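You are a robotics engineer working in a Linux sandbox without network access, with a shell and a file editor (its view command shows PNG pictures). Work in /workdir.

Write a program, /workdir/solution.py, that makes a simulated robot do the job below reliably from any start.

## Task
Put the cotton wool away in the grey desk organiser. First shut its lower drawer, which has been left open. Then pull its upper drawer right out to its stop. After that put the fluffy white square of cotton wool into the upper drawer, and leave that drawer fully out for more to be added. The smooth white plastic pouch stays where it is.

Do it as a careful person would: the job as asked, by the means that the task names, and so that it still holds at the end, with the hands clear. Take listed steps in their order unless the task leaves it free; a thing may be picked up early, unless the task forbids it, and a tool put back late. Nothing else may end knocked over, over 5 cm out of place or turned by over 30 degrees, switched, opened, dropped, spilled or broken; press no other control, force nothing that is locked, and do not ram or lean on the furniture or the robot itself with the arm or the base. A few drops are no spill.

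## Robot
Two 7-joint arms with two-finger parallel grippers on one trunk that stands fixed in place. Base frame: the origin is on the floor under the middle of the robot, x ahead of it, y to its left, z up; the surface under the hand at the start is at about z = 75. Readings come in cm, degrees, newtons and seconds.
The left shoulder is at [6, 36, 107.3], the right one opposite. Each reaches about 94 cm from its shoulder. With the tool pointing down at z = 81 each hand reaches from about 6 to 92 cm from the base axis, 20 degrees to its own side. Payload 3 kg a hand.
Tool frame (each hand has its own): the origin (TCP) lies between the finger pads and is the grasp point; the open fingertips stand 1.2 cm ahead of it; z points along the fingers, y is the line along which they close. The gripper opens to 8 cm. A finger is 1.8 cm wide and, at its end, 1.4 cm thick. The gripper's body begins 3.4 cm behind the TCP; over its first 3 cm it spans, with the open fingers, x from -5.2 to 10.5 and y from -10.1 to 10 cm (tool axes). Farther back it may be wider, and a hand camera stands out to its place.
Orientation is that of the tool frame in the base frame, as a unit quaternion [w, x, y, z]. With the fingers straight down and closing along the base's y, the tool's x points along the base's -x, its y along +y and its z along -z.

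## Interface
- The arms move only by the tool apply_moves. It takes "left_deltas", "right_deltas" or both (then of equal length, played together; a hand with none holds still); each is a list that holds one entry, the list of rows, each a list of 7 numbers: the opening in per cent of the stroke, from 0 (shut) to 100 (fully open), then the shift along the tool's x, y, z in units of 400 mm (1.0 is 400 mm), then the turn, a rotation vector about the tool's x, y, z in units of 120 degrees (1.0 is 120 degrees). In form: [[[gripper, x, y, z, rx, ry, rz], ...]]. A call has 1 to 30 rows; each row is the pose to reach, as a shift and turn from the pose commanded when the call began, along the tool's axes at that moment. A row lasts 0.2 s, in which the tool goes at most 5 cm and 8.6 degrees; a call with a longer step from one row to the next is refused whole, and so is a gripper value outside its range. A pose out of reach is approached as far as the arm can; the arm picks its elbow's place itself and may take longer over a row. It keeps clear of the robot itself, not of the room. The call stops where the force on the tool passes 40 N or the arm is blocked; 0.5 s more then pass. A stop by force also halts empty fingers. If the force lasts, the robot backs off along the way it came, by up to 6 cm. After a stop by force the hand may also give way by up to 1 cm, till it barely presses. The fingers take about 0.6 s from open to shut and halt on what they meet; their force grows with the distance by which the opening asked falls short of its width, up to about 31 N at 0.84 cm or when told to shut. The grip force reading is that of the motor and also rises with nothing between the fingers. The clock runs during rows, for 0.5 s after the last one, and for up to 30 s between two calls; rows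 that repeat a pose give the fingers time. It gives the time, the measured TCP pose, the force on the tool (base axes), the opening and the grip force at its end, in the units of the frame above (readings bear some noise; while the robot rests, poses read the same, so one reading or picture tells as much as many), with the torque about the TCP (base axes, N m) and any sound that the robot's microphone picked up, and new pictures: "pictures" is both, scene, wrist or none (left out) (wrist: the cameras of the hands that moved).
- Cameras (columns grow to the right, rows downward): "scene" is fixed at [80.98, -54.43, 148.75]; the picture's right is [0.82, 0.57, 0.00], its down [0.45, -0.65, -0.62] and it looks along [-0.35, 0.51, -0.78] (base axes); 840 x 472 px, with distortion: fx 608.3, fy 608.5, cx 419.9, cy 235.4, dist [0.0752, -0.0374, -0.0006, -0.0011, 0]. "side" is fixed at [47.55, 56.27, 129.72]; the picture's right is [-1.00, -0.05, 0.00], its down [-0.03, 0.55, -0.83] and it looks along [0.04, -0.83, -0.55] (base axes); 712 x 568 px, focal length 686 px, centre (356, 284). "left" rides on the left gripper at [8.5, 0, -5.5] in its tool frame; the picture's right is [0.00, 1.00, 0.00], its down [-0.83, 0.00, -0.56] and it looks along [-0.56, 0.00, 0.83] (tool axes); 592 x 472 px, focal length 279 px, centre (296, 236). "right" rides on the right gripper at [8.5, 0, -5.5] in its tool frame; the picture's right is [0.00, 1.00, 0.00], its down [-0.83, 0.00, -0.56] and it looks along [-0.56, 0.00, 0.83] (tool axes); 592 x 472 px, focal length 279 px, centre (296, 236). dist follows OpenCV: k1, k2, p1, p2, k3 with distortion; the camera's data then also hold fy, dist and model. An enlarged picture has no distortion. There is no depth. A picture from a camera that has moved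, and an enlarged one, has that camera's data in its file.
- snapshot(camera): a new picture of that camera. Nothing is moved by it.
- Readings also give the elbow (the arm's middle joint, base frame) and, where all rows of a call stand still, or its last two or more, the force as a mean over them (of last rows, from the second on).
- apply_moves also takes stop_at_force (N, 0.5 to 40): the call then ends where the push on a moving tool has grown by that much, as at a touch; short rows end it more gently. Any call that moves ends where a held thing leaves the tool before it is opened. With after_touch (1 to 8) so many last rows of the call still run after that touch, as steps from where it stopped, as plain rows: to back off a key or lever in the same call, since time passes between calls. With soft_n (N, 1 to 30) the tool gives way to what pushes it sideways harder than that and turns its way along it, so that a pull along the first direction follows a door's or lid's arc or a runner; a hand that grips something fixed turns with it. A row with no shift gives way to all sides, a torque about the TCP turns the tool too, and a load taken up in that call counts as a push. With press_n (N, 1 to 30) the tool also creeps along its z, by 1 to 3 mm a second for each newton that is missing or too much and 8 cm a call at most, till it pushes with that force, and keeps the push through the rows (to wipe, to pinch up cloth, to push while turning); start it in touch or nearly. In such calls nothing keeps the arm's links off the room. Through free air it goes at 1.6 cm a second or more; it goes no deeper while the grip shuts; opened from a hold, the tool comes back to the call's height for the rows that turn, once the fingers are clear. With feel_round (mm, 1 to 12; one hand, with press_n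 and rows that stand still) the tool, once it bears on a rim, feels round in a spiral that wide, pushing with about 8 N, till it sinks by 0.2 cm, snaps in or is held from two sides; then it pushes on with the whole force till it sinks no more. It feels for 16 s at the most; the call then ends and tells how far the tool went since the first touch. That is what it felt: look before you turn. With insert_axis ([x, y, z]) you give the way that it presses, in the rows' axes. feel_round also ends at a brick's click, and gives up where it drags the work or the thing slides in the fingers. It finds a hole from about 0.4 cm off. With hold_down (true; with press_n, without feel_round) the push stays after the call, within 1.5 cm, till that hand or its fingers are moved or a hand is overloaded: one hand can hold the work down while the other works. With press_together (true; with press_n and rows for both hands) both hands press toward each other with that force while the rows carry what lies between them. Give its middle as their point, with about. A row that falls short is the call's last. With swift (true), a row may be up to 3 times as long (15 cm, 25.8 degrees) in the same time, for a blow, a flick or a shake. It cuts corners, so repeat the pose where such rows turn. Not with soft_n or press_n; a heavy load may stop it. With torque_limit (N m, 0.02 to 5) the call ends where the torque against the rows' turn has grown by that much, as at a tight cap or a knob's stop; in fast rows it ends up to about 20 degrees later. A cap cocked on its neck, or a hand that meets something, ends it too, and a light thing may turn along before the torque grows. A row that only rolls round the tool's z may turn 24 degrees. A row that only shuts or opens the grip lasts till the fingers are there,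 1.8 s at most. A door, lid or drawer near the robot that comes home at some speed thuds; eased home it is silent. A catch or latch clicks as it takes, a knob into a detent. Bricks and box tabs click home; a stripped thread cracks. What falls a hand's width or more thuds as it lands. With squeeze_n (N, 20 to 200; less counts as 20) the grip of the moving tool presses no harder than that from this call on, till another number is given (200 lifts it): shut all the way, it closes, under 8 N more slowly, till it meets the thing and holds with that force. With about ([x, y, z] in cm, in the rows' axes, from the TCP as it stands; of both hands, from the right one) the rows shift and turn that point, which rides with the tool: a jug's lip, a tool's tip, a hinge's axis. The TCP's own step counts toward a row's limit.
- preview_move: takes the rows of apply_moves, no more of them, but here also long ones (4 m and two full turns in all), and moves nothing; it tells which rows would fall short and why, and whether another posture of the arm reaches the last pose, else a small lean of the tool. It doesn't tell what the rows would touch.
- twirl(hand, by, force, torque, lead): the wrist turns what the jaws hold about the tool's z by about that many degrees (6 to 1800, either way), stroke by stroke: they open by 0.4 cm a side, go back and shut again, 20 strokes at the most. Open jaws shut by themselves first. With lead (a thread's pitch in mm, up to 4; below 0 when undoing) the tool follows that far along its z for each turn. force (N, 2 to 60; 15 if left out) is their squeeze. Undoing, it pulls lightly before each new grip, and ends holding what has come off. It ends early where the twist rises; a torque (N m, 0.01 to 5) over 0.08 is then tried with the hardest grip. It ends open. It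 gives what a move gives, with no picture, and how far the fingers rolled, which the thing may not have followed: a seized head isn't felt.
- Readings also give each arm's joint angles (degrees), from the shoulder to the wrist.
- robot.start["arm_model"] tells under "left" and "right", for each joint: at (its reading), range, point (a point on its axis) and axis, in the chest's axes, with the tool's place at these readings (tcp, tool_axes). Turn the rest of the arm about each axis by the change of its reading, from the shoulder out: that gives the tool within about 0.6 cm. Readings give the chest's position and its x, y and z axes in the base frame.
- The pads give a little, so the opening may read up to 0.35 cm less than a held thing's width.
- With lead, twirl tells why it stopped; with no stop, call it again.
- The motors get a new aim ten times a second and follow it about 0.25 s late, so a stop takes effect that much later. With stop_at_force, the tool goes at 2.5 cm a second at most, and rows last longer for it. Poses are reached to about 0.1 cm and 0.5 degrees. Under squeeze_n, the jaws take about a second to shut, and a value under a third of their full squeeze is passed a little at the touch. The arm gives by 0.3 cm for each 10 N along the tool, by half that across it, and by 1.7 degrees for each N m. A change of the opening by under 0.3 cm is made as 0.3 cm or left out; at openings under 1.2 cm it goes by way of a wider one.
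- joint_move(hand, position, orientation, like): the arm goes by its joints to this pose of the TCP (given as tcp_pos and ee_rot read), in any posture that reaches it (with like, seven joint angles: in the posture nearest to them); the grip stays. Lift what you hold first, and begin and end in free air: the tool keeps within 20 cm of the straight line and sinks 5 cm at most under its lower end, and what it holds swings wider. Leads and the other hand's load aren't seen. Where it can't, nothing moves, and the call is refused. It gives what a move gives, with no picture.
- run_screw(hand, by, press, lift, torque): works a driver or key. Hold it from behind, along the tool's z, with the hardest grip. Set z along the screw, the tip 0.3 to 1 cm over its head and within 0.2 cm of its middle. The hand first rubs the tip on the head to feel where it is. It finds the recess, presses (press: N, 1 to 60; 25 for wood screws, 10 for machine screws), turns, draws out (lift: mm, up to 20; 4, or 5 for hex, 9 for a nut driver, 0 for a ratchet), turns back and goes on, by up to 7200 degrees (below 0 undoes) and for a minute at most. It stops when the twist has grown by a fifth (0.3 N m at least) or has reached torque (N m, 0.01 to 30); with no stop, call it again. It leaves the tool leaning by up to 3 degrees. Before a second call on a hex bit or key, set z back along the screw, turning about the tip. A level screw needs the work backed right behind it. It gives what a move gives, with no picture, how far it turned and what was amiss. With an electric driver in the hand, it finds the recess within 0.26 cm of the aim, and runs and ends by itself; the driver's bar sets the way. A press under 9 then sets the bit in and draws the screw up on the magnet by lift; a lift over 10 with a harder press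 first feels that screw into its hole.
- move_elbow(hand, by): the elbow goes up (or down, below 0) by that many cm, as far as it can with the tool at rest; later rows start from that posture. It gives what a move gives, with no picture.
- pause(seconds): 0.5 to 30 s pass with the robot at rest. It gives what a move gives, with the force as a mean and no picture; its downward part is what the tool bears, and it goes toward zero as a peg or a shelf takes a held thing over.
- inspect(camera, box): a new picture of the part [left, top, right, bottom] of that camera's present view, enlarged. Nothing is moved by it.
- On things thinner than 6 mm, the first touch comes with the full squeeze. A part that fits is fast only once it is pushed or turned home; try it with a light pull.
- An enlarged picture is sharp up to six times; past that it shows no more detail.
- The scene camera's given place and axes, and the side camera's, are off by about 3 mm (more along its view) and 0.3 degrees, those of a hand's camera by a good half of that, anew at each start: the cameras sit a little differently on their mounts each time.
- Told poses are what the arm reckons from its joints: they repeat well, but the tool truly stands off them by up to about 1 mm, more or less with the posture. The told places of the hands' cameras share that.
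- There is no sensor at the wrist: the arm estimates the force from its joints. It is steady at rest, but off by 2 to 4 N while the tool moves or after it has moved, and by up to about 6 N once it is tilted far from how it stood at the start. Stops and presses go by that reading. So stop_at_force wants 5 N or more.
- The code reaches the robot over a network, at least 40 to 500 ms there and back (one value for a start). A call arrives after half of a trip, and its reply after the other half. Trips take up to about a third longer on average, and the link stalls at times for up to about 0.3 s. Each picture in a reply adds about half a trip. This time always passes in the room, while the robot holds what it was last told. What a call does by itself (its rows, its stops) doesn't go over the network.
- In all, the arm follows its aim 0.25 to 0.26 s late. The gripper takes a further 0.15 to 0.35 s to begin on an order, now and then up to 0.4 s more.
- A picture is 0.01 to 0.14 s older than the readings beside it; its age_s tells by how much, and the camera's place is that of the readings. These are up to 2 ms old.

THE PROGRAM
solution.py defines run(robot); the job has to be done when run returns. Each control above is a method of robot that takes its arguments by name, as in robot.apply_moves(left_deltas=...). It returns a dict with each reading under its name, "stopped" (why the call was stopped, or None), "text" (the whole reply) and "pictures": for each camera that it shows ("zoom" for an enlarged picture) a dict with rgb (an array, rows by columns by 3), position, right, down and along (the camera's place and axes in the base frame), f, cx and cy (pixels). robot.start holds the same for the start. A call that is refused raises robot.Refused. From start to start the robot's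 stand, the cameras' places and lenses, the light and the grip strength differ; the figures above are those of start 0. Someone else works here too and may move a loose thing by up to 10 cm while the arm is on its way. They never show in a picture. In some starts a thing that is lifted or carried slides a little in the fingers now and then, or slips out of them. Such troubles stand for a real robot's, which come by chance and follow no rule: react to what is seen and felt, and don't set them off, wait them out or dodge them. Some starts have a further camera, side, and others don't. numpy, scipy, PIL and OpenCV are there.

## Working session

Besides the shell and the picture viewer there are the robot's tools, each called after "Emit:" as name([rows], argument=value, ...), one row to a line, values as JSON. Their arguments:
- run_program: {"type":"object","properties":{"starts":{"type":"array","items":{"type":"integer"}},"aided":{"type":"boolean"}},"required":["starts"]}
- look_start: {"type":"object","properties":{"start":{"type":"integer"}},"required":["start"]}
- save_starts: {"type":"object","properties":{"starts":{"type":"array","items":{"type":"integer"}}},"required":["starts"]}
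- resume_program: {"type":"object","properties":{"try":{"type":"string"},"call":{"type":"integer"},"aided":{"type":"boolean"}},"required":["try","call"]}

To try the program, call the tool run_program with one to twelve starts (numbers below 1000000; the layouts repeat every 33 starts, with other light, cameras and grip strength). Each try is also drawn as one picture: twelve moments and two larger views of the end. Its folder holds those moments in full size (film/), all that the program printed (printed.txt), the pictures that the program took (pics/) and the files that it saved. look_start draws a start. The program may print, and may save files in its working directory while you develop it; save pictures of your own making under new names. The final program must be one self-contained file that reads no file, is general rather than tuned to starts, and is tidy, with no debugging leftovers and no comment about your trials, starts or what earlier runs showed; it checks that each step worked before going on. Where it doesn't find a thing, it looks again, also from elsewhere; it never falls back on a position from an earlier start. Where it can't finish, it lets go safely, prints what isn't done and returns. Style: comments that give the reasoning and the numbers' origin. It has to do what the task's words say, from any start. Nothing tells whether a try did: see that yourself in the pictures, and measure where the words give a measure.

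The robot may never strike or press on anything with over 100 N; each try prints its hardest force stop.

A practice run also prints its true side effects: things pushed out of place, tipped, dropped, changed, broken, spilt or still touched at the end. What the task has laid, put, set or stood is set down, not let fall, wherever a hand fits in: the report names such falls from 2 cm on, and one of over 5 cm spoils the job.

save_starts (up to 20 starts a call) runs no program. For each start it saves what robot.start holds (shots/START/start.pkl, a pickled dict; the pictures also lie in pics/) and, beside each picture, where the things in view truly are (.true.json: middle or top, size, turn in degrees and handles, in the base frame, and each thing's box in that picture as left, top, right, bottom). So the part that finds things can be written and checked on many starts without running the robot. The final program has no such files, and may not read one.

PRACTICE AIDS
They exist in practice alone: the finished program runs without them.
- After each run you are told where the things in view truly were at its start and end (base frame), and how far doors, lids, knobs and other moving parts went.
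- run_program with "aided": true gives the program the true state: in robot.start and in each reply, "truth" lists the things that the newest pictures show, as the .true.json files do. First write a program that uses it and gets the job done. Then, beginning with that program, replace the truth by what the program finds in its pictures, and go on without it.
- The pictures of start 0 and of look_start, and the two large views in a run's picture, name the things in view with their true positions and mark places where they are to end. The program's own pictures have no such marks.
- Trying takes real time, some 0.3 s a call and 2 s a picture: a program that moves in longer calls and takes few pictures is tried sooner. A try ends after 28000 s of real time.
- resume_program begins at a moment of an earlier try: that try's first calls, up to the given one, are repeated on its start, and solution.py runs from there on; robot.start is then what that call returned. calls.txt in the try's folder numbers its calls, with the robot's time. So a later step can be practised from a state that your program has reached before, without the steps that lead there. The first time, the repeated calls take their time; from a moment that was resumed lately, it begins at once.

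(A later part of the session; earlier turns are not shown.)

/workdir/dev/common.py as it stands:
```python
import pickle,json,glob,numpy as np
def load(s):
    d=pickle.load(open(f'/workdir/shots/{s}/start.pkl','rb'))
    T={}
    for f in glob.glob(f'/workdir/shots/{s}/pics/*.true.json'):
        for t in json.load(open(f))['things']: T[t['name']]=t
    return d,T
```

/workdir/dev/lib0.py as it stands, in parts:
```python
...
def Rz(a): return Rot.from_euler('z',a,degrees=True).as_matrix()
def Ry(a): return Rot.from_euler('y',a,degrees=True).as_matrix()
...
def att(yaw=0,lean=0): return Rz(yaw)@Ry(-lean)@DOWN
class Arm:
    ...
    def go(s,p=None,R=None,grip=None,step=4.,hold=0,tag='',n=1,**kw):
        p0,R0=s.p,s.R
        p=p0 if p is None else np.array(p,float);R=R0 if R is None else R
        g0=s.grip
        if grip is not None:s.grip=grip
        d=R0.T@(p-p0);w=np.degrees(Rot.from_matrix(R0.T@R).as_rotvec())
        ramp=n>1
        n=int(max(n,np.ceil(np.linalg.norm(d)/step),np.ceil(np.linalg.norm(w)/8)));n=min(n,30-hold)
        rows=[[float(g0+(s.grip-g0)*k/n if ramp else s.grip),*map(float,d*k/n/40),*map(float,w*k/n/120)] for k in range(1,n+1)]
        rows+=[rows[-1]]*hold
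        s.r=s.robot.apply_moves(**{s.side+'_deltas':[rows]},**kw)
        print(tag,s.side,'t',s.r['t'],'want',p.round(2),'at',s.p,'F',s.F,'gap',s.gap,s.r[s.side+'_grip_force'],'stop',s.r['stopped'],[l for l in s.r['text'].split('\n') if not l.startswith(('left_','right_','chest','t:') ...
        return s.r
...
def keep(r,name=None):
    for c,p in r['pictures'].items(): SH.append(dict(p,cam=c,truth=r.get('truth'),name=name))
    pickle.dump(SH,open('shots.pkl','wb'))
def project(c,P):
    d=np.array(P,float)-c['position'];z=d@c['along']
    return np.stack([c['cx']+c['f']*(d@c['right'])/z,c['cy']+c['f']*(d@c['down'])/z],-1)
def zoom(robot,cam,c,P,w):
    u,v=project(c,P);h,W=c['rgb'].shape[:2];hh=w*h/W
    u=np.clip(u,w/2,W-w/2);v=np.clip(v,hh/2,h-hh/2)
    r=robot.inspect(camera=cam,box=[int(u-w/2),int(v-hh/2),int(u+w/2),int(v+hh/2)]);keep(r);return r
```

View /workdir/dev/m.png

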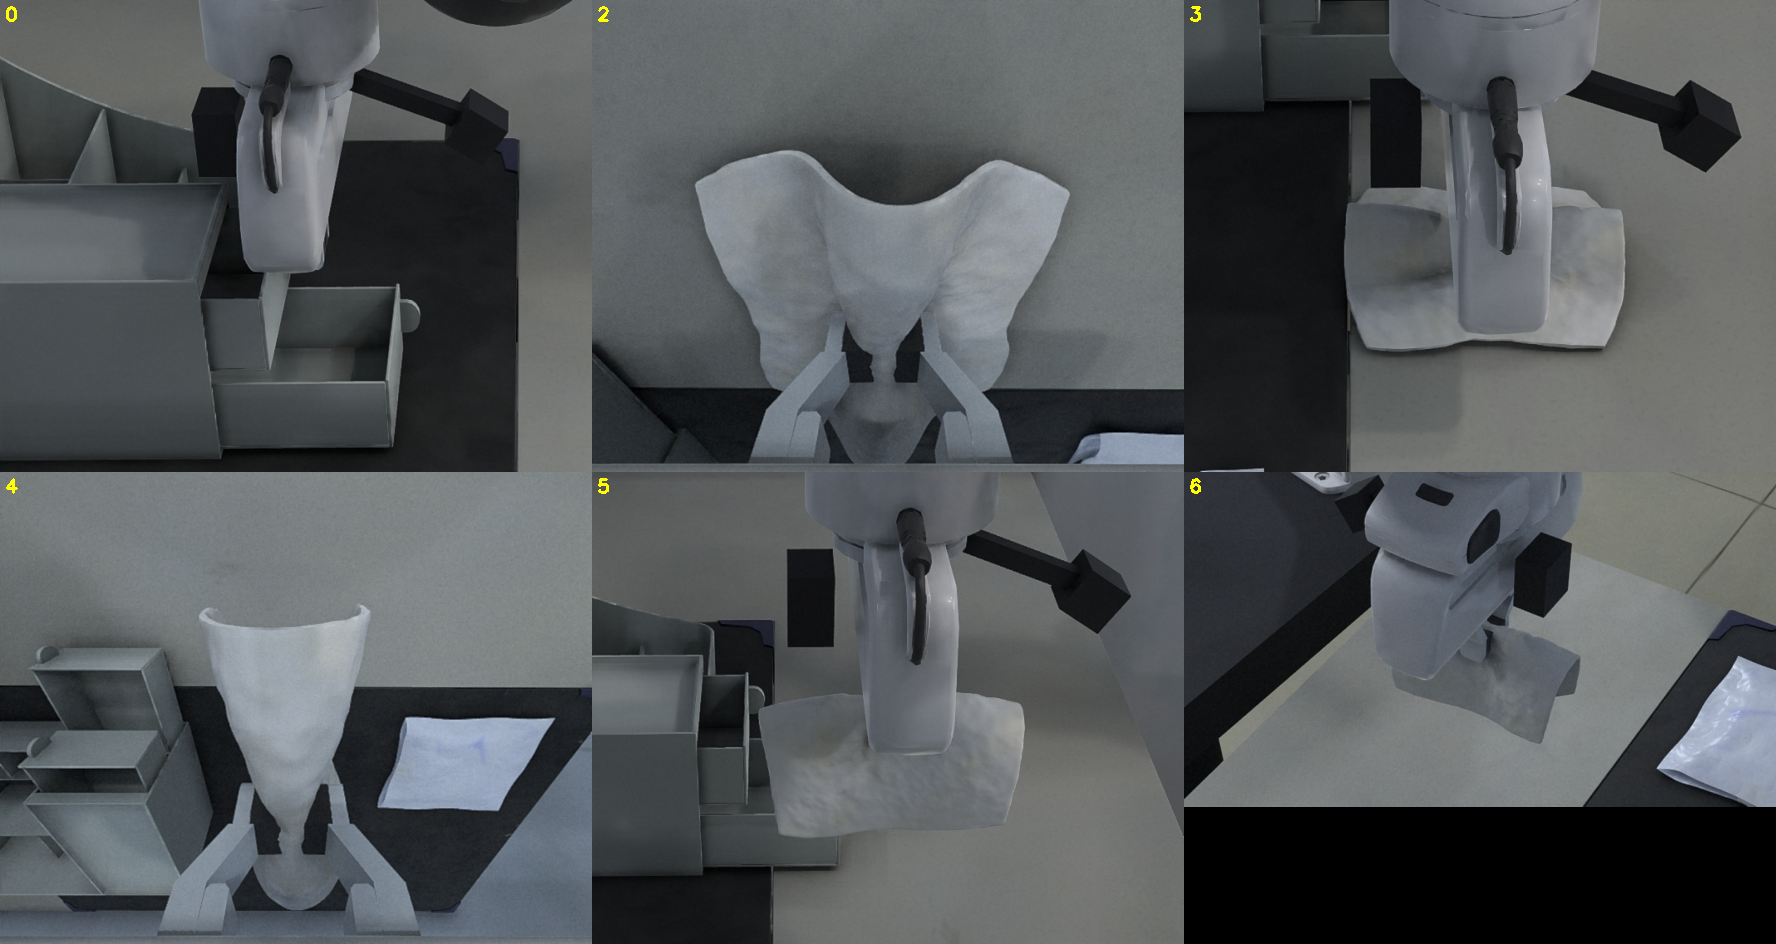

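Emit:
save_starts(starts=[33,34,35,36,37,38,44,45,66,77,1001,2002,3003,4004,5005,6006,70007,80008,900009,123456])

```text
shots/33: start.pkl, pics/000_scene.true.json, pics/000_right.true.json, pics/000_left.true.json, pics/000_side.true.json
shots/34: start.pkl, pics/000_scene.true.json, pics/000_right.true.json, pics/000_left.true.json, pics/000_side.true.json
shots/35: start.pkl, pics/000_scene.true.json, pics/000_right.true.json, pics/000_left.true.json, pics/000_side.true.json
shots/36: start.pkl, pics/000_scene.true.json, pics/000_right.true.json, pics/000_left.true.json, pics/000_side.true.json
shots/37: start.pkl, pics/000_scene.true.json, pics/000_right.true.json, pics/000_left.true.json, pics/000_side.true.json
shots/38: start.pkl, pics/000_scene.true.json, pics/000_right.true.json, pics/000_left.true.json, pics/000_side.true.json
shots/44: start.pkl, pics/000_scene.true.json, pics/000_right.true.json, pics/000_left.true.json, pics/000_side.true.json
shots/45: start.pkl, pics/000_scene.true.json, pics/000_right.true.json, pics/000_left.true.json, pics/000_side.true.json
shots/66: start.pkl, pics/000_scene.true.json, pics/000_right.true.json, pics/000_left.true.json, pics/000_side.true.json
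shots/77: start.pkl, pics/000_scene.true.json, pics/000_right.true.json, pics/000_left.true.json, pics/000_side.true.json
shots/1001: start.pkl, pics/000_scene.true.json, pics/000_right.true.json, pics/000_left.true.json, pics/000_side.true.json
shots/2002: start.pkl, pics/000_scene.true.json, pics/000_right.true.json, pics/000_left.true.json, pics/000_side.true.json
shots/3003: start.pkl, pics/000_scene.true.json, pics/000_right.true.json, pics/000_left.true.json, pics/000_side.true.json
shots/4004: start.pkl, pics/000_scene.true.json, pics/000_right.true.json, pics/000_left.true.json, pics/000_side.true.json
shots/5005: start.pkl, pics/000_scene.true.json, pics/000_right.true.json, pics/000_left.true.json, pics/000_side.true.json
shots/6006: start.pkl, pics/000_scene.true.json, pics/000_right.true.json, pics/000_left.true.json
shots/70007: start.pkl, pics/000_scene.true.json, pics/000_right.true.json, pics/000_left.true.json, pics/000_side.true.json
shots/80008: start.pkl, pics/000_scene.true.json, pics/000_right.true.json, pics/000_left.true.json, pics/000_side.true.json
shots/900009: start.pkl, pics/000_scene.true.json, pics/000_right.true.json, pics/000_left.true.json, pics/000_side.true.json
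shots/123456: start.pkl, pics/000_scene.true.json, pics/000_right.true.json, pics/000_left.true.json, pics/000_side.true.json
```

```bash
cd /workdir/dev; cat > b.py <<'E'
from common import *
for s in [33, 34, 35, 36, 37, 38, 44, 45, 66, 77, 1001, 2002, 3003, 4004, 5005, 6006, 70007, 80008, 900009, 123456]:
    d,T=load(s)
    o=T.get('desk organiser',{});c=T['cotton wool'];p=T.get('white plastic pouch');u=T.get('upper organiser drawer',{});l=T.get('lower organiser drawer',{})
    print(s,s%33,'org',o.get('centre'),o.get('size'),o.get('yaw'),'dr',l.get('now'),u.get('now'),u.get('handles'),'cot',c['centre'],'L',d['left_tcp_pos'],'R',d['right_tcp_pos'],d['left_ee_rot'], 'side' in d['pictures'],d['pictures']['left']['f'])
E
python3 b.py
```

```text
33 0 org [77.1, -25.2, 80.5] [26.4, 16.7, 11.0] -87.0 dr 9.0 3.0 [[64.9, -21.9, 82.9]] cot [45.7, -1.8, 75.5] L [48.19, 5.71, 100.2] R [46.65, -35.86, 104.74] [0.0, 0.0, 1.0, 0.0] True 279.3
34 1 org [72.6, -24.9, 80.5] [26.4, 16.7, 11.0] -93.0 dr 9.0 3.0 [[60.8, -20.3, 82.9]] cot [43.9, 1.8, 75.5] L [61.78, 14.12, 100.94] R [47.38, -38.21, 97.27] [0.0, 0.0, 1.0, 0.0] True 279.3
35 2 org [76.5, -24.3, 80.5] [26.4, 16.7, 11.0] -84.0 dr 9.0 3.0 [[64.1, -21.6, 82.9]] cot [43.9, -2.6, 75.5] L [60.76, 10.72, 100.47] R [51.28, -34.13, 99.81] [0.0, 0.0, 1.0, 0.0] True 279.3
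36 3 org [79.0, -22.7, 80.5] [26.4, 16.7, 11.0] -85.0 dr 9.0 3.0 [[66.8, -19.7, 82.9]] cot [47.1, -0.2, 75.5] L [61.27, 14.64, 104.72] R [44.93, -30.56, 96.08] [0.0, 0.001, 1.0, 0.0] True 279.3
37 4 org [76.4, -30.8, 80.5] [26.4, 16.7, 11.0] -96.0 dr 9.0 3.0 [[64.9, -25.4, 82.9]] cot [49.4, -2.4, 75.5] L [63.8, 2.7, 99.48] R [47.7, -33.53, 106.78] [0.0, 0.0, 1.0, 0.0] True 279.3
38 5 org [84.3, -23.3, 80.5] [26.4, 16.7, 11.0] -92.0 dr 9.0 3.0 [[72.4, -18.9, 82.9]] cot [55.2, 2.8, 75.5] L [67.93, 11.46, 99.27] R [56.52, -32.13, 106.31] [0.0, 0.0, 1.0, -0.001] True 279.3
44 11 org [84.4, -26.5, 80.5] [26.4, 16.7, 11.0] -84.0 dr 9.0 3.0 [[72.1, -23.7, 82.9]] cot [52.0, -4.5, 75.5] L [65.91, 11.46, 99.69] R [57.97, -36.13, 102.49] [0.0, 0.0, 1.0, 0.0] True 279.3
45 12 org [82.3, -27.8, 80.5] [26.4, 16.7, 11.0] -93.0 dr 9.0 3.0 [[70.6, -23.1, 82.9]] cot [53.8, -1.0, 75.5] L [40.57, 6.32, 106.44] R [45.7, -38.35, 96.08] [0.0, 0.0, 1.0, 0.0] True 279.3
66 0 org [77.1, -25.3, 80.5] [26.4, 16.7, 11.0] -87.0 dr 9.0 3.0 [[64.9, -21.9, 82.9]] cot [45.7, -1.8, 75.5] L [56.33, 15.58, 96.59] R [48.03, -31.85, 97.73] [0.0, 0.0, 1.0, 0.0] True 279.3
77 11 org [84.4, -26.5, 80.5] [26.4, 16.7, 11.0] -84.0 dr 9.0 3.0 [[72.1, -23.7, 82.9]] cot [52.0, -4.5, 75.5] L [51.89, 12.29, 103.62] R [55.74, -39.14, 96.83] [0.0, 0.0, 1.0, 0.0] True 279.3
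1001 11 org None None None dr 9.0 3.0 [[72.1, -23.7, 82.9]] cot [52.0, -4.5, 75.5] L [47.96, 7.27, 103.28] R [44.3, -31.53, 101.43] [0.0, 0.0, 1.0, 0.0] True 279.3
2002 22 org [77.2, -20.7, 80.5] [26.4, 16.7, 11.0] -90.0 dr 9.0 3.0 [[65.2, -16.6, 82.9]] cot [47.2, 4.5, 75.5] L [62.71, 11.4, 102.64] R [46.97, -29.95, 99.65] [0.0, 0.0, 1.0, 0.0] True 279.3
3003 0 org [77.1, -25.3, 80.5] [26.4, 16.7, 11.0] -87.0 dr 9.0 3.0 [[64.9, -21.9, 82.9]] cot [45.7, -1.8, 75.5] L [48.17, 5.77, 97.63] R [44.25, -30.06, 101.84] [0.0, 0.001, 1.0, 0.0] True 279.3
4004 11 org [84.4, -26.5, 80.5] [26.4, 16.7, 11.0] -84.0 dr 9.0 3.0 [[72.1, -23.7, 82.9]] cot [52.0, -4.5, 75.5] L [60.75, 12.02, 106.05] R [50.4, -34.99, 98.42] [0.0, 0.0, 1.0, 0.0] True 279.3
5005 22 org [77.2, -20.7, 80.5] [26.4, 16.7, 11.0] -90.0 dr 9.0 3.0 [[65.2, -16.6, 82.9]] cot [47.2, 4.5, 75.5] L [61.77, 12.85, 103.48] R [52.45, -26.09, 103.45] [0.0, 0.0, 1.0, 0.0] True 279.3
6006 0 org [77.1, -25.3, 80.5] [26.4, 16.7, 11.0] -87.0 dr 9.0 3.0 [[64.9, -21.9, 82.9]] cot [45.7, -1.8, 75.5] L [55.45, 13.1, 102.26] R [54.06, -42.17, 96.6] [0.0, 0.001, 1.0, 0.0] False 279.3
70007 14 org [79.6, -22.3, 80.5] [26.4, 16.7, 11.0] -85.0 dr 9.0 3.0 [[67.3, -19.3, 82.9]] cot [47.6, 0.1, 75.5] L [53.93, 10.68, 104.83] R [59.44, -34.64, 105.18] [0.001, 0.001, 1.0, 0.0] True 279.3
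80008 16 org [72.4, -20.9, 80.5] [26.4, 16.7, 11.0] -90.0 dr 9.0 3.0 [[60.4, -16.8, 82.9]] cot [42.4, 4.3, 75.5] L [53.63, 14.94, 99.24] R [52.23, -27.55, 106.13] [0.0, 0.0, 1.0, 0.0] True 279.3
900009 0 org [77.1, -25.3, 80.5] [26.4, 16.7, 11.0] -87.0 dr 9.0 3.0 [[64.9, -21.9, 82.9]] cot [45.7, -1.8, 75.5] L [48.31, 4.35, 101.07] R [56.84, -34.33, 103.88] [0.0, 0.0, 1.0, 0.0] True 279.3
123456 3 org [79.0, -22.7, 80.5] [26.4, 16.7, 11.0] -85.0 dr 9.0 3.0 [[66.8, -19.7, 82.9]] cot [47.1, -0.2, 75.5] L [51.79, 10.28, 103.21] R [46.76, -25.11, 99.12] [0.0, 0.0, 1.0, 0.0] True 279.3
```

```bash
cd /workdir/dev; cat > kin.py <<'E'
from common import *
from lib0 import *
from scipy.optimize import least_squares
M=load(0)[0]['arm_model']
def fk(side,q):
    m=M[side];R=np.eye(3);t=np.zeros(3);pts=[]
    for i in range(7):
        p=np.array(m['point'][i]);pts.append(R@p+t+[0,0,107.3])
        r=cv2.Rodrigues(np.array(m['axis'][i])*np.radians(q[i]-m['at'][i]))[0]
        t=t+R@(p-r@p);R=R@r
    return R@np.array(m['tcp'])+t+[0,0,107.3],R@np.array(m['tool_axes']).T,np.array(pts)
def ik(side,p,R,q0,w=0.002):
    lo,hi=np.array(M[side]['range']).T;lo=lo+3;hi=hi-3;lo[3]=32
    def f(q):
        a,b,_=fk(side,q)
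        return np.r_[a-p,20*Rot.from_matrix(b@R.T).as_rotvec(),w*(q-q0)*[.3,.3,1,.3,.3,.3,.3]]
    s=least_squares(f,np.clip(q0,lo+.1,hi-.1),bounds=(lo,hi));return s.x,np.linalg.norm(s.fun[:6])
def boxpts(lo,hi,d=.3):
    g=np.stack(np.meshgrid(*[np.linspace(a,b,max(2,int((b-a)/d)+1)) for a,b in zip(lo,hi)]),-1).reshape(-1,3)
    return g[((g==lo)|(g==hi)).any(1)]
palm=boxpts([-2,-10.1,-10],[2,10.1,-3.4]);palm[:,0]*=1+(-3.4-palm[:,2])/6.6*.55
BODY=np.vstack([palm,boxpts([-5.2,-3,-10],[-2.5,3,-4.5]),boxpts([5,-2,-9],[10.5,2,-4.5])])
def finger(gap,s):
    f=boxpts([-.9,0,-3.4],[.9,1.4,1.2],.15);f[:,1]*=1+np.clip(-0.8-f[:,2],0,9)/2.6*.9;f[:,1]=s*(f[:,1]+gap/2);return f
def dbox(P,lo,hi):
    q=np.maximum(np.array(lo)-P,P-np.array(hi));return (np.linalg.norm(np.maximum(q,0),axis=1)+np.minimum(q.max(1),0)).min()
def stands():
    out=[]
    for s in range(33):
        d,T=load(s);u=T['upper organiser drawer'];ax=u['axis'];yaw=np.degrees(np.arctan2(-ax[1],-ax[0]))
        o=np.array(u['handles'][0])+Rz(yaw)@[3.64,4.1,0];o[2]=0;out.append((o,yaw))
    return out
if __name__=='__main__':
    obs={'up':([-3,-4.8,80.2],[0,4.8,85]),'tab':([-4.2,-4.3,81.7],[-3,-3.9,84.1]),'org':([0,-21,75],[17,5.1,86]),'table':([-99,-99,0],[99,99,75])}
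    for th in (45,50,55,60,65):
      for ph in (-30,-45,-60,-75):
        R=att(ph,th)@Rz(180)
        F=np.vstack([finger(0,1),finger(0,-1)])@R.T;tip=F[F[:,0].argmax()]
        best=None
        for z in (77.5,78,78.5,79):
            p=np.array([0,3.6,z])-tip
            c={k:round(dbox(BODY@R.T+p,*b),1) for k,b in obs.items()};c['f']=round(dbox(F+p,*obs['up']),1)
            if best is None or min(c.values())>min(best[1].values()):best=(z,c,p)
        print(th,ph,best[0],{k:float(v) for k,v in best[1].items()},best[2].round(2))
        for o,yaw in [((76.1,-19.3,0),6),((74.5,-19.2,0),-3.5),((61.8,-16.8,0),-1),((69,-21.8,0),-6.5),((64,-12.8,0),0)]:
            q,e=ik('left',np.array(o)+Rz(yaw)@best[2],Rz(yaw)@R,np.array([35,50,0,70,0,10,-170.]))
            print('      ',q.round(0),round(e,2),fk('left',q)[2][4].round(1))
E
python3 kin.py
```

```text
45 -30 78 {'up': -0.5, 'tab': 2.6, 'org': -0.1, 'table': 2.7, 'f': -0.4} [-1.99  3.13 78.21]
       [  45.   73.  -15.   63.  -24.    3. -134.] 0.0 [59.  -2.9 88.5]
       [  42.   70.   -7.   70.   -2.   -4. -169.] 0.0 [56.4 -3.  86.8]
       [  54.   55.   -6.  102.   28.  -22. -189.] 0.0 [41.4 -4.1 86.7]
       [  48.   66.   -8.   79.    6.   -9. -175.] 0.0 [51.1 -5.4 86.7]
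       [  48.   54.   -4.  105.   21.  -24. -186.] 0.0 [43.5 -0.  86.7]
45 -45 78 {'up': -0.3, 'tab': 4.8, 'org': -0.2, 'table': 2.7, 'f': -0.3} [-2.04  3.66 78.21]
       [  35.   71.    3.   67.   -5.   -3. -179.] 0.0 [57.6 -2.6 86.6]
       [  25.   71.   17.   71.   -8.   -3. -196.] 0.0 [57.2 -1.5 86.9]
       [  40.   54.    0.  105.  -10.  -24. -175.] 0.0 [45.9  2.4 86.6]
       [  27.   67.   15.   79.  -21.   -8. -182.] 0.0 [54.2 -1.8 86.6]
       [  34.   53.    1.  106.  -16.  -25. -174.] 0.0 [47.9  6.3 86.7]
45 -60 78 {'up': -0.1, 'tab': 5.7, 'org': -0.3, 'table': 2.7, 'f': -0.1} [-1.95  4.19 78.21]
       [  19.   74.   26.   67.  -10.    2. -206.] 0.0 [58.7 -1.2 87.3]
       [   7.   80.   42.   68.  -33.    8. -206.] 0.0 [60.3  1.5 87.3]
       [  24.   57.    9.   97.  -53.  -20. -157.] 0.0 [53.   6.9 87.1]
       [  10.   74.   38.   78.  -28.    2. -206.] 0.0 [55.9 -0.4 87.3]
       [  20.   57.    8.   96.  -62.  -22. -151.] 0.0 [55.7 10.9 87.4]
45 -75 77.5 {'up': -1.5, 'tab': 1.0, 'org': -1.8, 'table': -1.0, 'f': 2.7} [-2.11  1.2  74.46]
       [  10.   96.   58.   49.  -54.   20. -206.] 1.38 [61.4 -1.2 84.2]
       [   4.   96.   63.   57.  -63.   23. -206.] 2.93 [61.   0.2 84.8]
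       [   3.   74.   40.   92.  -41.   -3. -206.] 0.0 [51.1  3.1 83.5]
       [   2.   96.   64.   64.  -66.   22. -206.] 1.72 [58.1 -1.5 84.3]
       [  -4.   75.   43.   94.  -46.   -1. -206.] 0.0 [52.9  6.9 83.5]
50 -30 78 {'up': -0.2, 'tab': 2.9, 'org': 0.3, 'table': 2.0, 'f': -0.2} [-2.    3.14 78.08]
       [  54.   77.  -26.   65.    7.   -5. -154.] 0.0 [56.3 -4.3 85.3]
       [  44.   72.   -8.   70.    8.  -11. -178.] 0.0 [55.  -3.8 84.7]
       [  52.   57.   -4.  101.   26.  -29. -189.] 0.0 [40.8 -3.7 84.7]
       [  48.   68.   -6.   79.   13.  -16. -182.] 0.0 [49.9 -6.  84.7]
       [  51.   56.   -9.  105.   14.  -30. -177.] 0.0 [43.6  1.5 84.7]
50 -45 78 {'up': -0.2, 'tab': 5.2, 'org': 0.1, 'table': 2.0, 'f': -0.1} [-2.05  3.67 78.08]
       [  35.   73.    2.   66.   -8.  -10. -175.] 0.0 [57.4 -1.8 84.7]
       [  22.   74.   18.   69.  -25.   -9. -182.] 0.0 [58.2  0.5 84.6]
       [  34.   56.    9.  105.   -0.  -30. -190.] 0.06 [43.9  1.2 84.8]
       [  28.   69.   11.   77.  -33.  -14. -168.] 0.0 [55.5 -0.1 84.8]
       [  24.   56.   16.  107.   -0.  -30. -198.] 0.23 [45.2  4.  85.2]
50 -60 78 {'up': -0.2, 'tab': 6.3, 'org': -0.0, 'table': 2.0, 'f': 0.1} [-1.96  4.2  78.08]
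       [  16.   77.   30.   67.  -15.   -4. -206.] 0.0 [58.3 -0.7 85.3]
       [   4.   84.   47.   68.  -40.    4. -206.] 0.0 [60.   2.1 85.3]
       [  28.   59.    4.   98.  -46.  -29. -161.] 0.0 [52.2  7.4 85. ]
       [   7.   78.   41.   78.  -34.   -2. -206.] 0.0 [55.6  0.3 85.3]
       [  23.   58.    4.   98.  -51.  -30. -159.] 0.0 [54.2 11.3 85.1]
50 -75 77.5 {'up': -1.5, 'tab': 1.8, 'org': -1.7, 'table': -1.5, 'f': 2.7} [-2.04  0.95 74.63]
       [   9.   96.   57.   51.  -52.   14. -206.] 1.95 [60.6 -1.  83. ]
       [   3.   96.   62.   59.  -62.   17. -206.] 3.51 [60.3  0.4 83.7]
       [   0.   78.   44.   91.  -46.   -6. -206.] 0.0 [51.   3.6 81.9]
       [   2.   96.   62.   66.  -64.   16. -206.] 2.33 [57.3 -1.2 83.1]
       [  -7.   80.   46.   93.  -51.   -4. -206.] 0.0 [52.8  7.4 81.9]
55 -30 78.5 {'up': 0.0, 'tab': 3.3, 'org': 1.0, 'table': 1.8, 'f': -0.2} [-2.    3.14 78.45]
       [  57.   80.  -28.   63.   26.   -9. -167.] 0.0 [54.6 -5.7 83.3]
       [  44.   74.   -5.   69.   13.  -17. -184.] 0.0 [54.  -4.3 83.1]
       [  74.   65.  -36.  104.    0.  -30. -140.] 0.48 [44.9  1.5 85.2]
       [  47.   69.   -4.   78.   14.  -22. -185.] 0.0 [49.2 -6.  83.1]
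       [  67.   62.  -31.  106.    0.  -30. -146.] 1.2 [46.2  4.1 85.5]
55 -45 78.5 {'up': 0.1, 'tab': 5.5, 'org': 0.7, 'table': 1.8, 'f': -0.1} [-2.05  3.67 78.45]
       [  36.   75.    1.   66.   -8.  -16. -174.] 0.0 [57.1 -1.4 83.1]
       [  23.   76.   14.   66.  -38.  -15. -166.] 0.0 [59.7  2.3 83.3]
       [  30.   57.   14.  104.   -0.  -30. -194.] 1.61 [44.1  0.8 85.1]
       [  32.   70.    5.   76.  -34.  -22. -163.] 0.0 [55.8  0.7 83.4]
       [  18.   58.   23.  106.   -0.  -30. -204.] 1.71 [45.5  3.6 85.5]
55 -60 78.5 {'up': 0.1, 'tab': 7.2, 'org': 0.4, 'table': 1.8, 'f': 0.0} [-1.96  4.2  78.45]
       [  13.   81.   34.   66.  -31.   -8. -196.] 0.0 [58.9  0.9 83.4]
       [   1.   88.   52.   67.  -46.    1. -206.] 0.0 [59.8  2.6 83.8]
       [  16.   62.   22.  102.  -30.  -30. -190.] 0.0 [48.   5.9 83.2]
       [   5.   81.   45.   77.  -39.   -6. -206.] 0.0 [55.4  0.8 83.8]
       [  10.   62.   22.  103.  -36.  -30. -187.] 0.0 [50.1  9.9 83.2]
55 -75 78 {'up': -1.5, 'tab': 2.9, 'org': -1.7, 'table': -1.4, 'f': 2.2} [-1.98  0.72 75.31]
       [   8.   96.   57.   53.  -52.    8. -206.] 2.47 [60.  -0.9 82.3]
       [   3.   96.   61.   61.  -61.   12. -206.] 4.04 [59.7  0.5 83. ]
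       [  -3.   83.   47.   90.  -51.   -8. -206.] 0.0 [50.9  3.9 80.7]
       [   2.   96.   61.   67.  -64.   10. -206.] 2.89 [56.7 -1.1 82.4]
       [ -10.   85.   50.   92.  -57.   -6. -206.] 0.0 [52.7  7.7 80.7]
60 -30 78.5 {'up': -0.1, 'tab': 3.5, 'org': 1.5, 'table': 1.1, 'f': -0.1} [-1.99  3.13 78.32]
       [  58.   85.  -29.   58.   41.  -13. -179.] 0.0 [53.4 -7.2 81. ]
       [  43.   76.   -4.   66.   14.  -23. -186.] 0.0 [53.6 -4.4 81.1]
       [  83.   73.  -47.  103.    0.  -30. -126.] 1.6 [45.4  1.4 85.3]
       [  46.   72.   -3.   76.   14.  -28. -186.] 0.0 [48.9 -5.9 81.1]
       [  77.   69.  -43.  105.    0.  -30. -133.] 2.45 [46.6  4.  85.5]
60 -45 78.5 {'up': -0.0, 'tab': 5.8, 'org': 1.1, 'table': 1.1, 'f': 0.0} [-2.04  3.66 78.32]
       [  36.   78.   -0.   64.   -7.  -22. -175.] 0.0 [56.8 -1.3 81.1]
       [  27.   78.    6.   62.  -41.  -22. -157.] 0.0 [60.7  3.3 81.6]
       [  23.   60.   22.  103.   -0.  -30. -202.] 3.17 [44.3  0.3 85. ]
       [  33.   73.    3.   74.  -30.  -28. -164.] 0.0 [55.4  0.9 81.3]
       [  13.   61.   28.  105.   -4.  -30. -206.] 3.17 [46.2  4.1 85. ]
60 -60 78.5 {'up': 0.3, 'tab': 7.8, 'org': 0.8, 'table': 1.1, 'f': 0.2} [-1.96  4.19 78.32]
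       [  11.   86.   37.   61.  -44.  -12. -188.] 0.0 [59.7  2.  81.1]
       [  -1.   96.   59.   65.  -56.   -0. -206.] 0.0 [59.6  3.  81.8]
       [   6.   69.   35.  103.  -26.  -30. -206.] 0.61 [46.5  4.9 82.3]
       [  26.   87.    5.   36.  -98.  -30. -107.] 0.73 [66.6  3.8 86.5]
       [  -0.   69.   35.  104.  -30.  -30. -206.] 0.37 [48.1  8.5 82.1]
60 -75 78.5 {'up': -1.5, 'tab': 3.8, 'org': -1.6, 'table': -1.2, 'f': 1.7} [-1.92  0.5  76.02]
       [   8.   96.   56.   55.  -52.    3. -206.] 3.07 [59.4 -0.9 81.7]
       [   2.   96.   60.   62.  -60.    7. -206.] 4.63 [59.1  0.5 82.5]
       [  16.   79.   21.   68.  -90.  -30. -143.] 0.0 [59.9  5.8 80.3]
       [   2.   96.   61.   68.  -63.    5. -206.] 3.51 [56.  -1.1 81.7]
       [  10.   79.   24.   68.  -98.  -30. -140.] 0.0 [62.1  9.7 80.6]
65 -30 78.5 {'up': 0.2, 'tab': 3.8, 'org': 2.0, 'table': 0.4, 'f': 0.2} [-1.97  3.12 78.19]
       [  58.   90.  -29.   50.   52.  -17. -189.] 0.0 [52.7 -8.6 79.1]
       [  42.   80.   -2.   63.   13.  -28. -186.] 0.0 [53.5 -4.4 79. ]
       [  93.   88.  -61.  102.    0.  -30. -105.] 2.31 [45.9  1.3 85.7]
       [  64.   81.  -37.   75.    0.  -30. -139.] 0.54 [53.5 -1.5 81.3]
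       [  90.   86.  -60.  104.    0.  -30. -108.] 3.29 [47.2  4.  85.8]
65 -45 78.5 {'up': 0.3, 'tab': 6.0, 'org': 1.6, 'table': 0.4, 'f': 0.3} [-2.03  3.65 78.19]
       [  37.   81.   -0.   60.   -5.  -27. -176.] 0.0 [56.6 -1.3 79. ]
       [  29.   82.    3.   58.  -36.  -28. -159.] 0.0 [60.4  3.3 79.5]
       [  15.   64.   29.  101.   -6.  -30. -206.] 4.61 [45.3  0.9 84.3]
       [  20.   78.   28.   76.  -17.  -30. -200.] 0.0 [51.1 -2.4 79.5]
       [   7.   65.   33.  103.  -13.  -30. -206.] 4.51 [47.3  5.1 83.8]
65 -60 78.5 {'up': 0.7, 'tab': 8.1, 'org': 1.4, 'table': 0.4, 'f': 0.5} [-1.95  4.17 78.19]
       [  11.   91.   40.   56.  -55.  -15. -183.] 0.0 [60.2  2.6 79. ]
       [  18.   90.   19.   40.  -90.  -25. -129.] 2.21 [66.5  7.3 82.2]
       [   1.   75.   39.  100.  -35.  -30. -206.] 1.47 [47.4  5.5 80.6]
       [  23.   90.   14.   36.  -95.  -30. -119.] 0.46 [65.7  4.6 83.1]
       [  -5.   75.   40.  101.  -38.  -30. -206.] 1.13 [48.8  9.1 80.4]
65 -75 79 {'up': -1.5, 'tab': 4.7, 'org': -1.5, 'table': -1.1, 'f': 1.2} [-1.87  0.3  76.75]
       [   8.   96.   56.   57.  -51.   -2. -206.] 3.72 [58.8 -1.  81.2]
       [   2.   96.   60.   64.  -60.    2. -206.] 5.26 [58.5  0.5 81.9]
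       [  11.   82.   28.   69.  -88.  -30. -153.] 0.0 [58.5  5.9 78.4]
       [  24.   92.   18.   36. -100.  -30. -125.] 5.18 [64.1  2.3 82.3]
       [   5.   83.   31.   69.  -97.  -30. -148.] 0.0 [60.9  9.9 78.7]
```

```bash
cd /workdir/dev; cat > tri.py <<'E'
from lib0 import *
S=pickle.load(open('/workdir/runs/003_start0/shots.pkl','rb'))
def ray(c,u,v): 
    d=c['along']+(u-c['cx'])/c['f']*c['right']+(v-c['cy'])/c['f']*c['down'];return d/np.linalg.norm(d)
yaw=3.3;C=np.array([77.1,-25.25,0]);O=C+Rz(yaw)@[-8.35,8.1,0]
def box(lo,hi):
    E=[]
    for a in range(3):
        for i in (0,1):
            for j in (0,1):
                p=[0,0,0];b,c=(a+1)%3,(a+2)%3
                p[b]=(lo,hi)[i][b];p[c]=(lo,hi)[j][c];q=list(p);p[a]=lo[a];q[a]=hi[a];E.append((p,q))
    return E
E=box([0,-5.0,75],[16.7,5.05,86])+box([-9,-4.65,75.3],[0,4.65,80.0])+box([-3,-4.65,80.3],[0,4.65,85])+box([0,-21.3,75],[16.7,-5.1,80.3])
out=[]
for i in (0,3,5,7,9,10):
    c=S[i];k=1.5 if i<10 else 1.247;im=cv2.resize(np.clip(c['rgb']*1.4,0,255).astype(np.uint8),(888,708),interpolation=cv2.INTER_CUBIC)
    for p,q in E:
        P=np.linspace(p,q,25)@Rz(yaw).T+O
        for u,v in project(c,P)*k: cv2.circle(im,(int(u),int(v)),1,(255,0,0),-1)
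    out.append(im)
cv2.imwrite('m.png',np.vstack([np.hstack(out[i:i+2]) for i in (0,2,4)])[...,::-1])
E
python3 tri.py
```

```text
(no output)
```

View /workdir/dev/m.png

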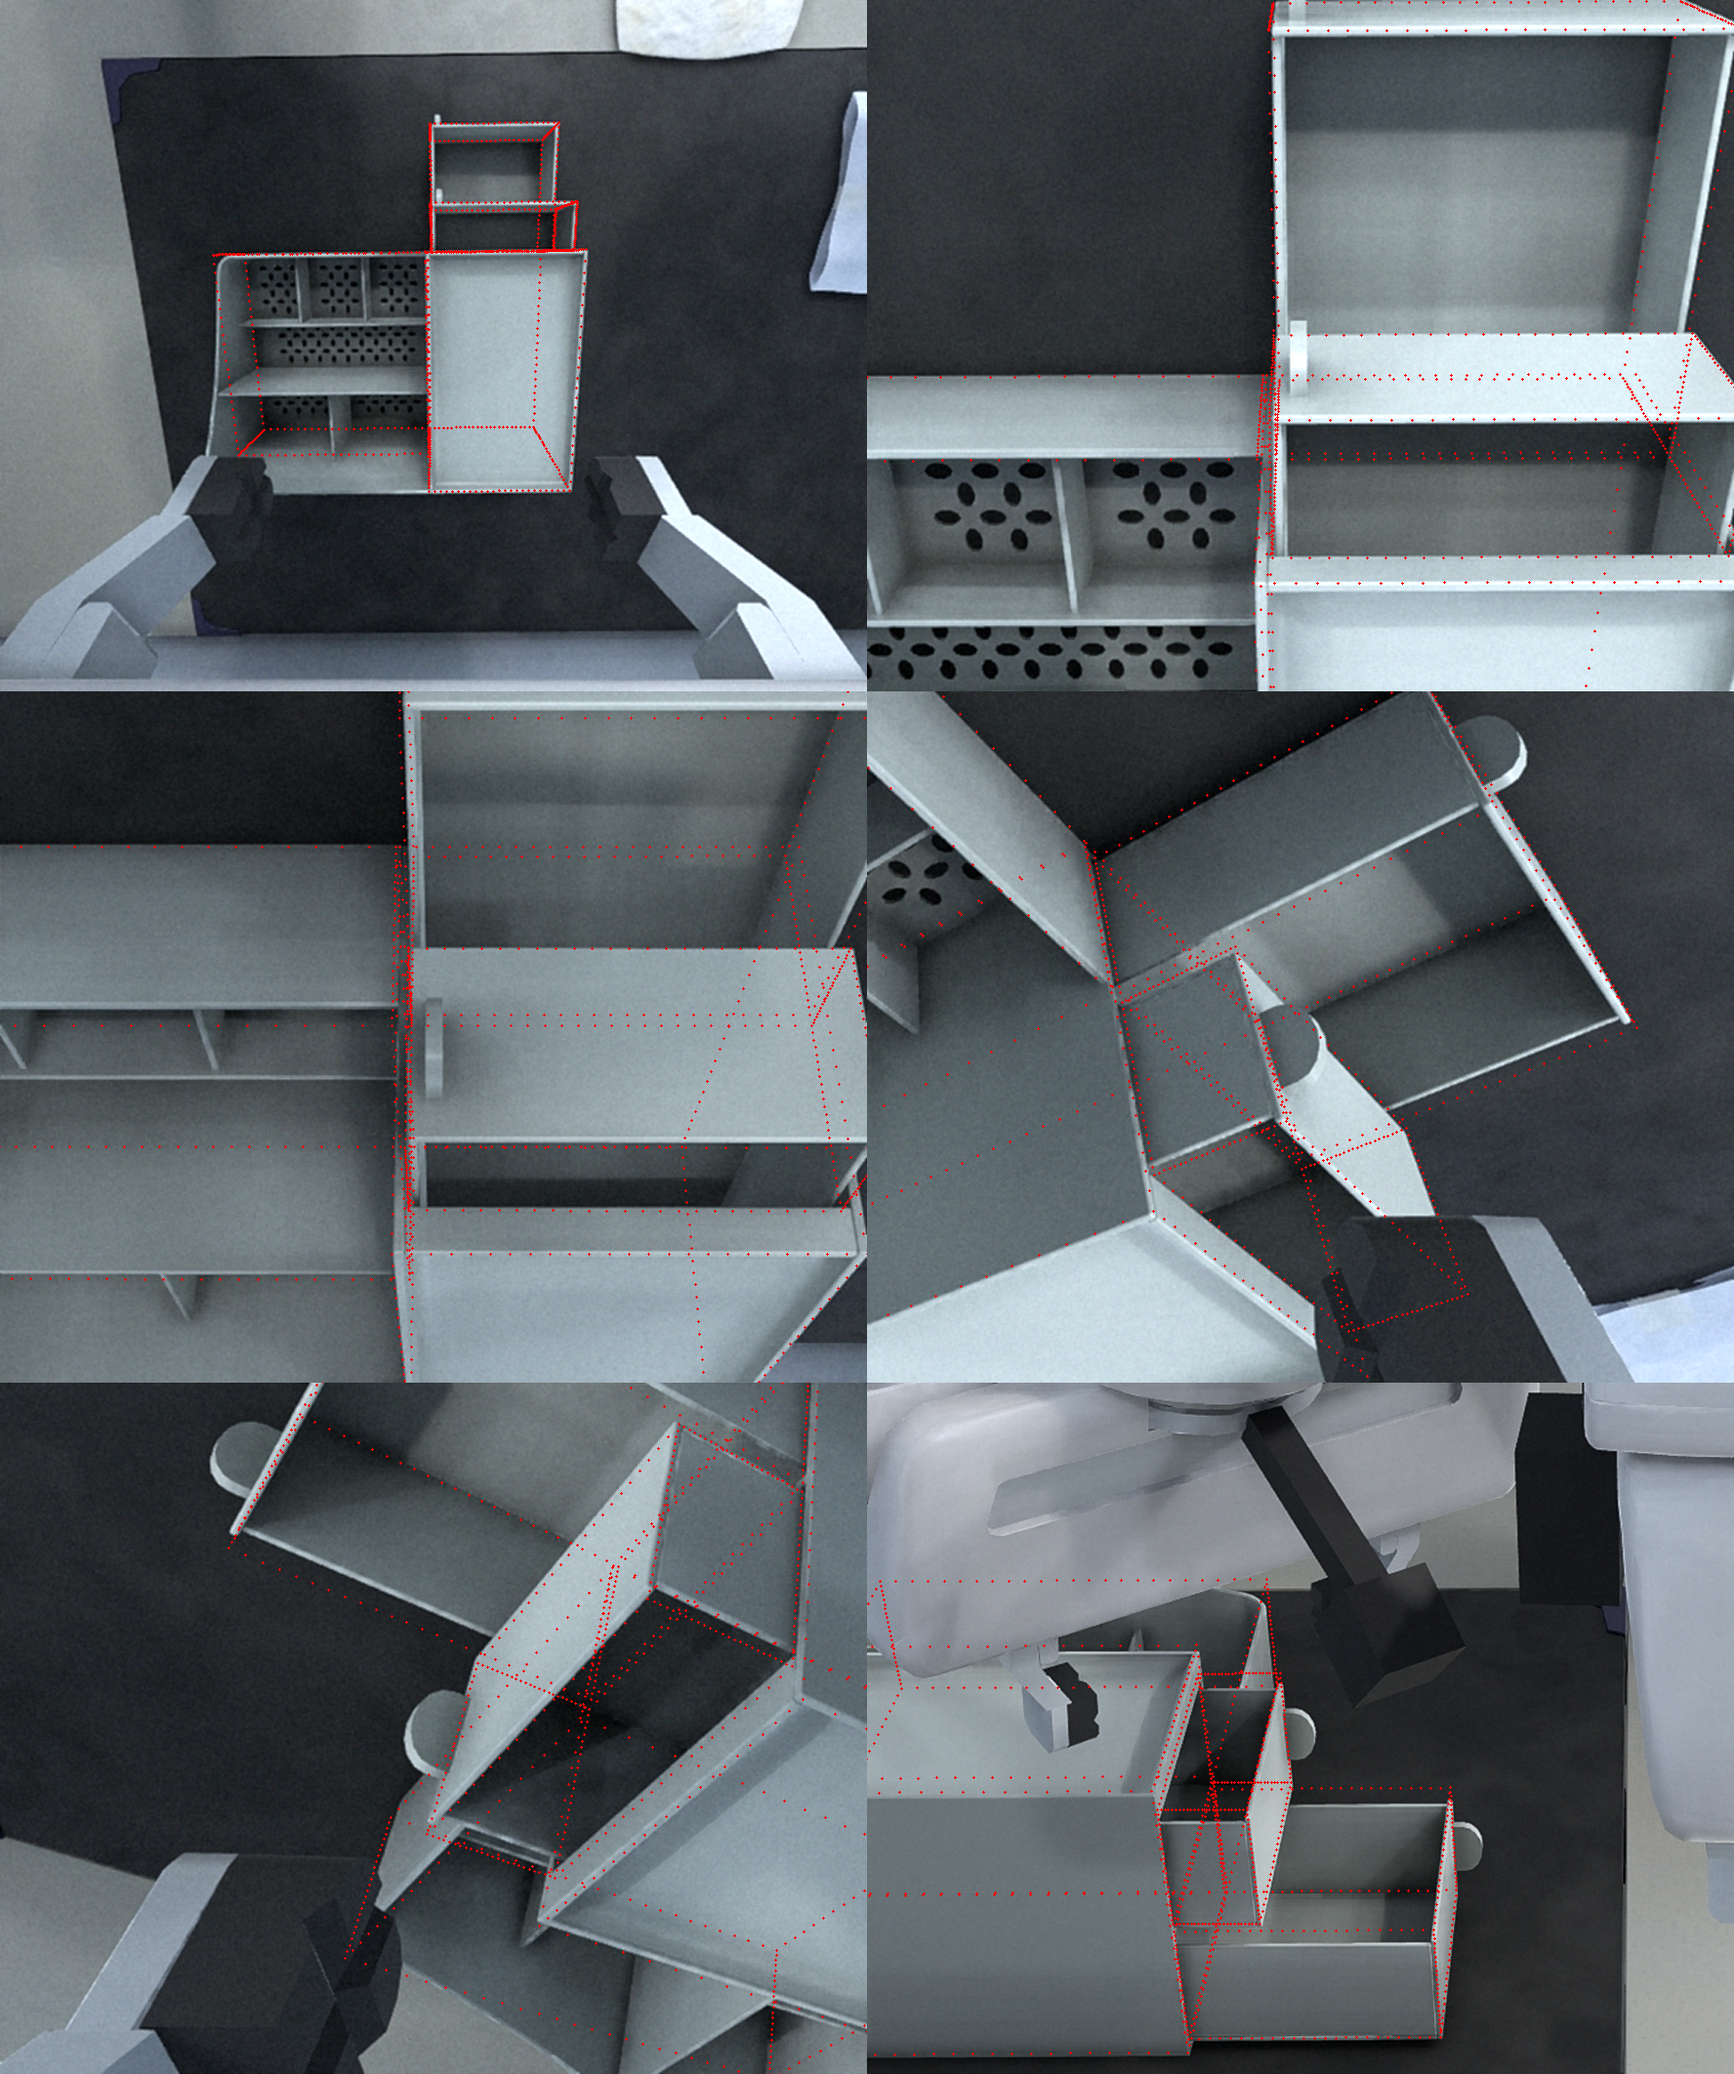

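```bash
cd /workdir; sed -i "s/if not l.startswith(('left_','right_','chest','t:'))\]/if not l.startswith(('left_','right_','chest','t:','stopped')) and 'joints allow' not in l],np.round(s.r[s.side+'_joint angles'])/" dev/lib0.py; cat >> dev/lib0.py <<'E'
def frame(t):
    u=t['upper organiser drawer'];ax=u['axis'];yaw=np.degrees(np.arctan2(-ax[1],-ax[0]))
    o=np.array(u['handles'][0])+Rz(yaw)@[0.64+u['now'],4.1,0];o[2]=0
    return (lambda *p:o+Rz(yaw)@p),yaw
def brief(r):
    t=T(r)
    print('   TRUTH',{k[:9]:(v.get('centre'),v.get('now'),v.get('yaw')) for k,v in t.items() if 'organ' in k and 'inside' not in k},t.get('cotton wool'))
E
cat > dev/e3.py <<'E'
def run(robot):
    A=Arm(robot,'right');L=Arm(robot,'left');t=T(robot.start)
    W,yaw=frame(t)
    cams=robot.start['pictures'];cam='side' if 'side' in cams else 'scene'
    def look(P,w=240):
        brief(zoom(robot,cam,cams[cam],P,w))
    Rp=att(yaw-52,48)@Rz(180)
    L.go(W(-16,22,98),att(yaw-45,30)@Rz(120),grip=0)
    L.go(W(-14,8,90),Rp)
    Rh=Rz(yaw)@Ry(-12)@att(90)
    A.go(W(9,-3,98),Rh)
    A.go(W(9,-3,88),Rh,grip=0)
    A.go(W(9,-3,86),stop_at_force=6)
    A.go(hold=3,press_n=22,hold_down=True)
    L.go(W(-13,4.2,78.3))
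    for u in (-9,-5,-3,-2.4,-2.1,-1.8):
        r=L.go(W(u,4.2,78.3),stop_at_force=14);print(r['right_contact_force'])
        if u>-2.5:look(W(0,0,80))
        if r['stopped']:break
    keep(robot.snapshot(camera='left'))
    L.go(W(-8,10,80))
    L.go(W(-12,16,94))
    Rk=att(yaw-90,40)
    L.go(W(-12,16,94),att(yaw-65,44)@Rz(90),grip=100)
    L.go(W(-8,8,90),Rk)
    L.go(W(-6.1,1.5,87),Rk)
    L.go(W(-6.1,1.5,84.9),Rk,stop_at_force=6)
    look(W(0,0,80));keep(robot.snapshot(camera='left'))
    for u in (-9,-13,-16,-17.5):
        r=L.go(W(u,1.5,84.9),stop_at_force=14);print(r['right_contact_force'])
        if r['stopped']:break
    look(W(-5,0,80))
    L.go(L.p+Rz(yaw)@[1,0,0])
    L.go(L.p+[0,3,8])
    look(W(-5,0,80))
E
cat dev/lib0.py dev/e3.py > solution.py
```

```text
(no output)
```

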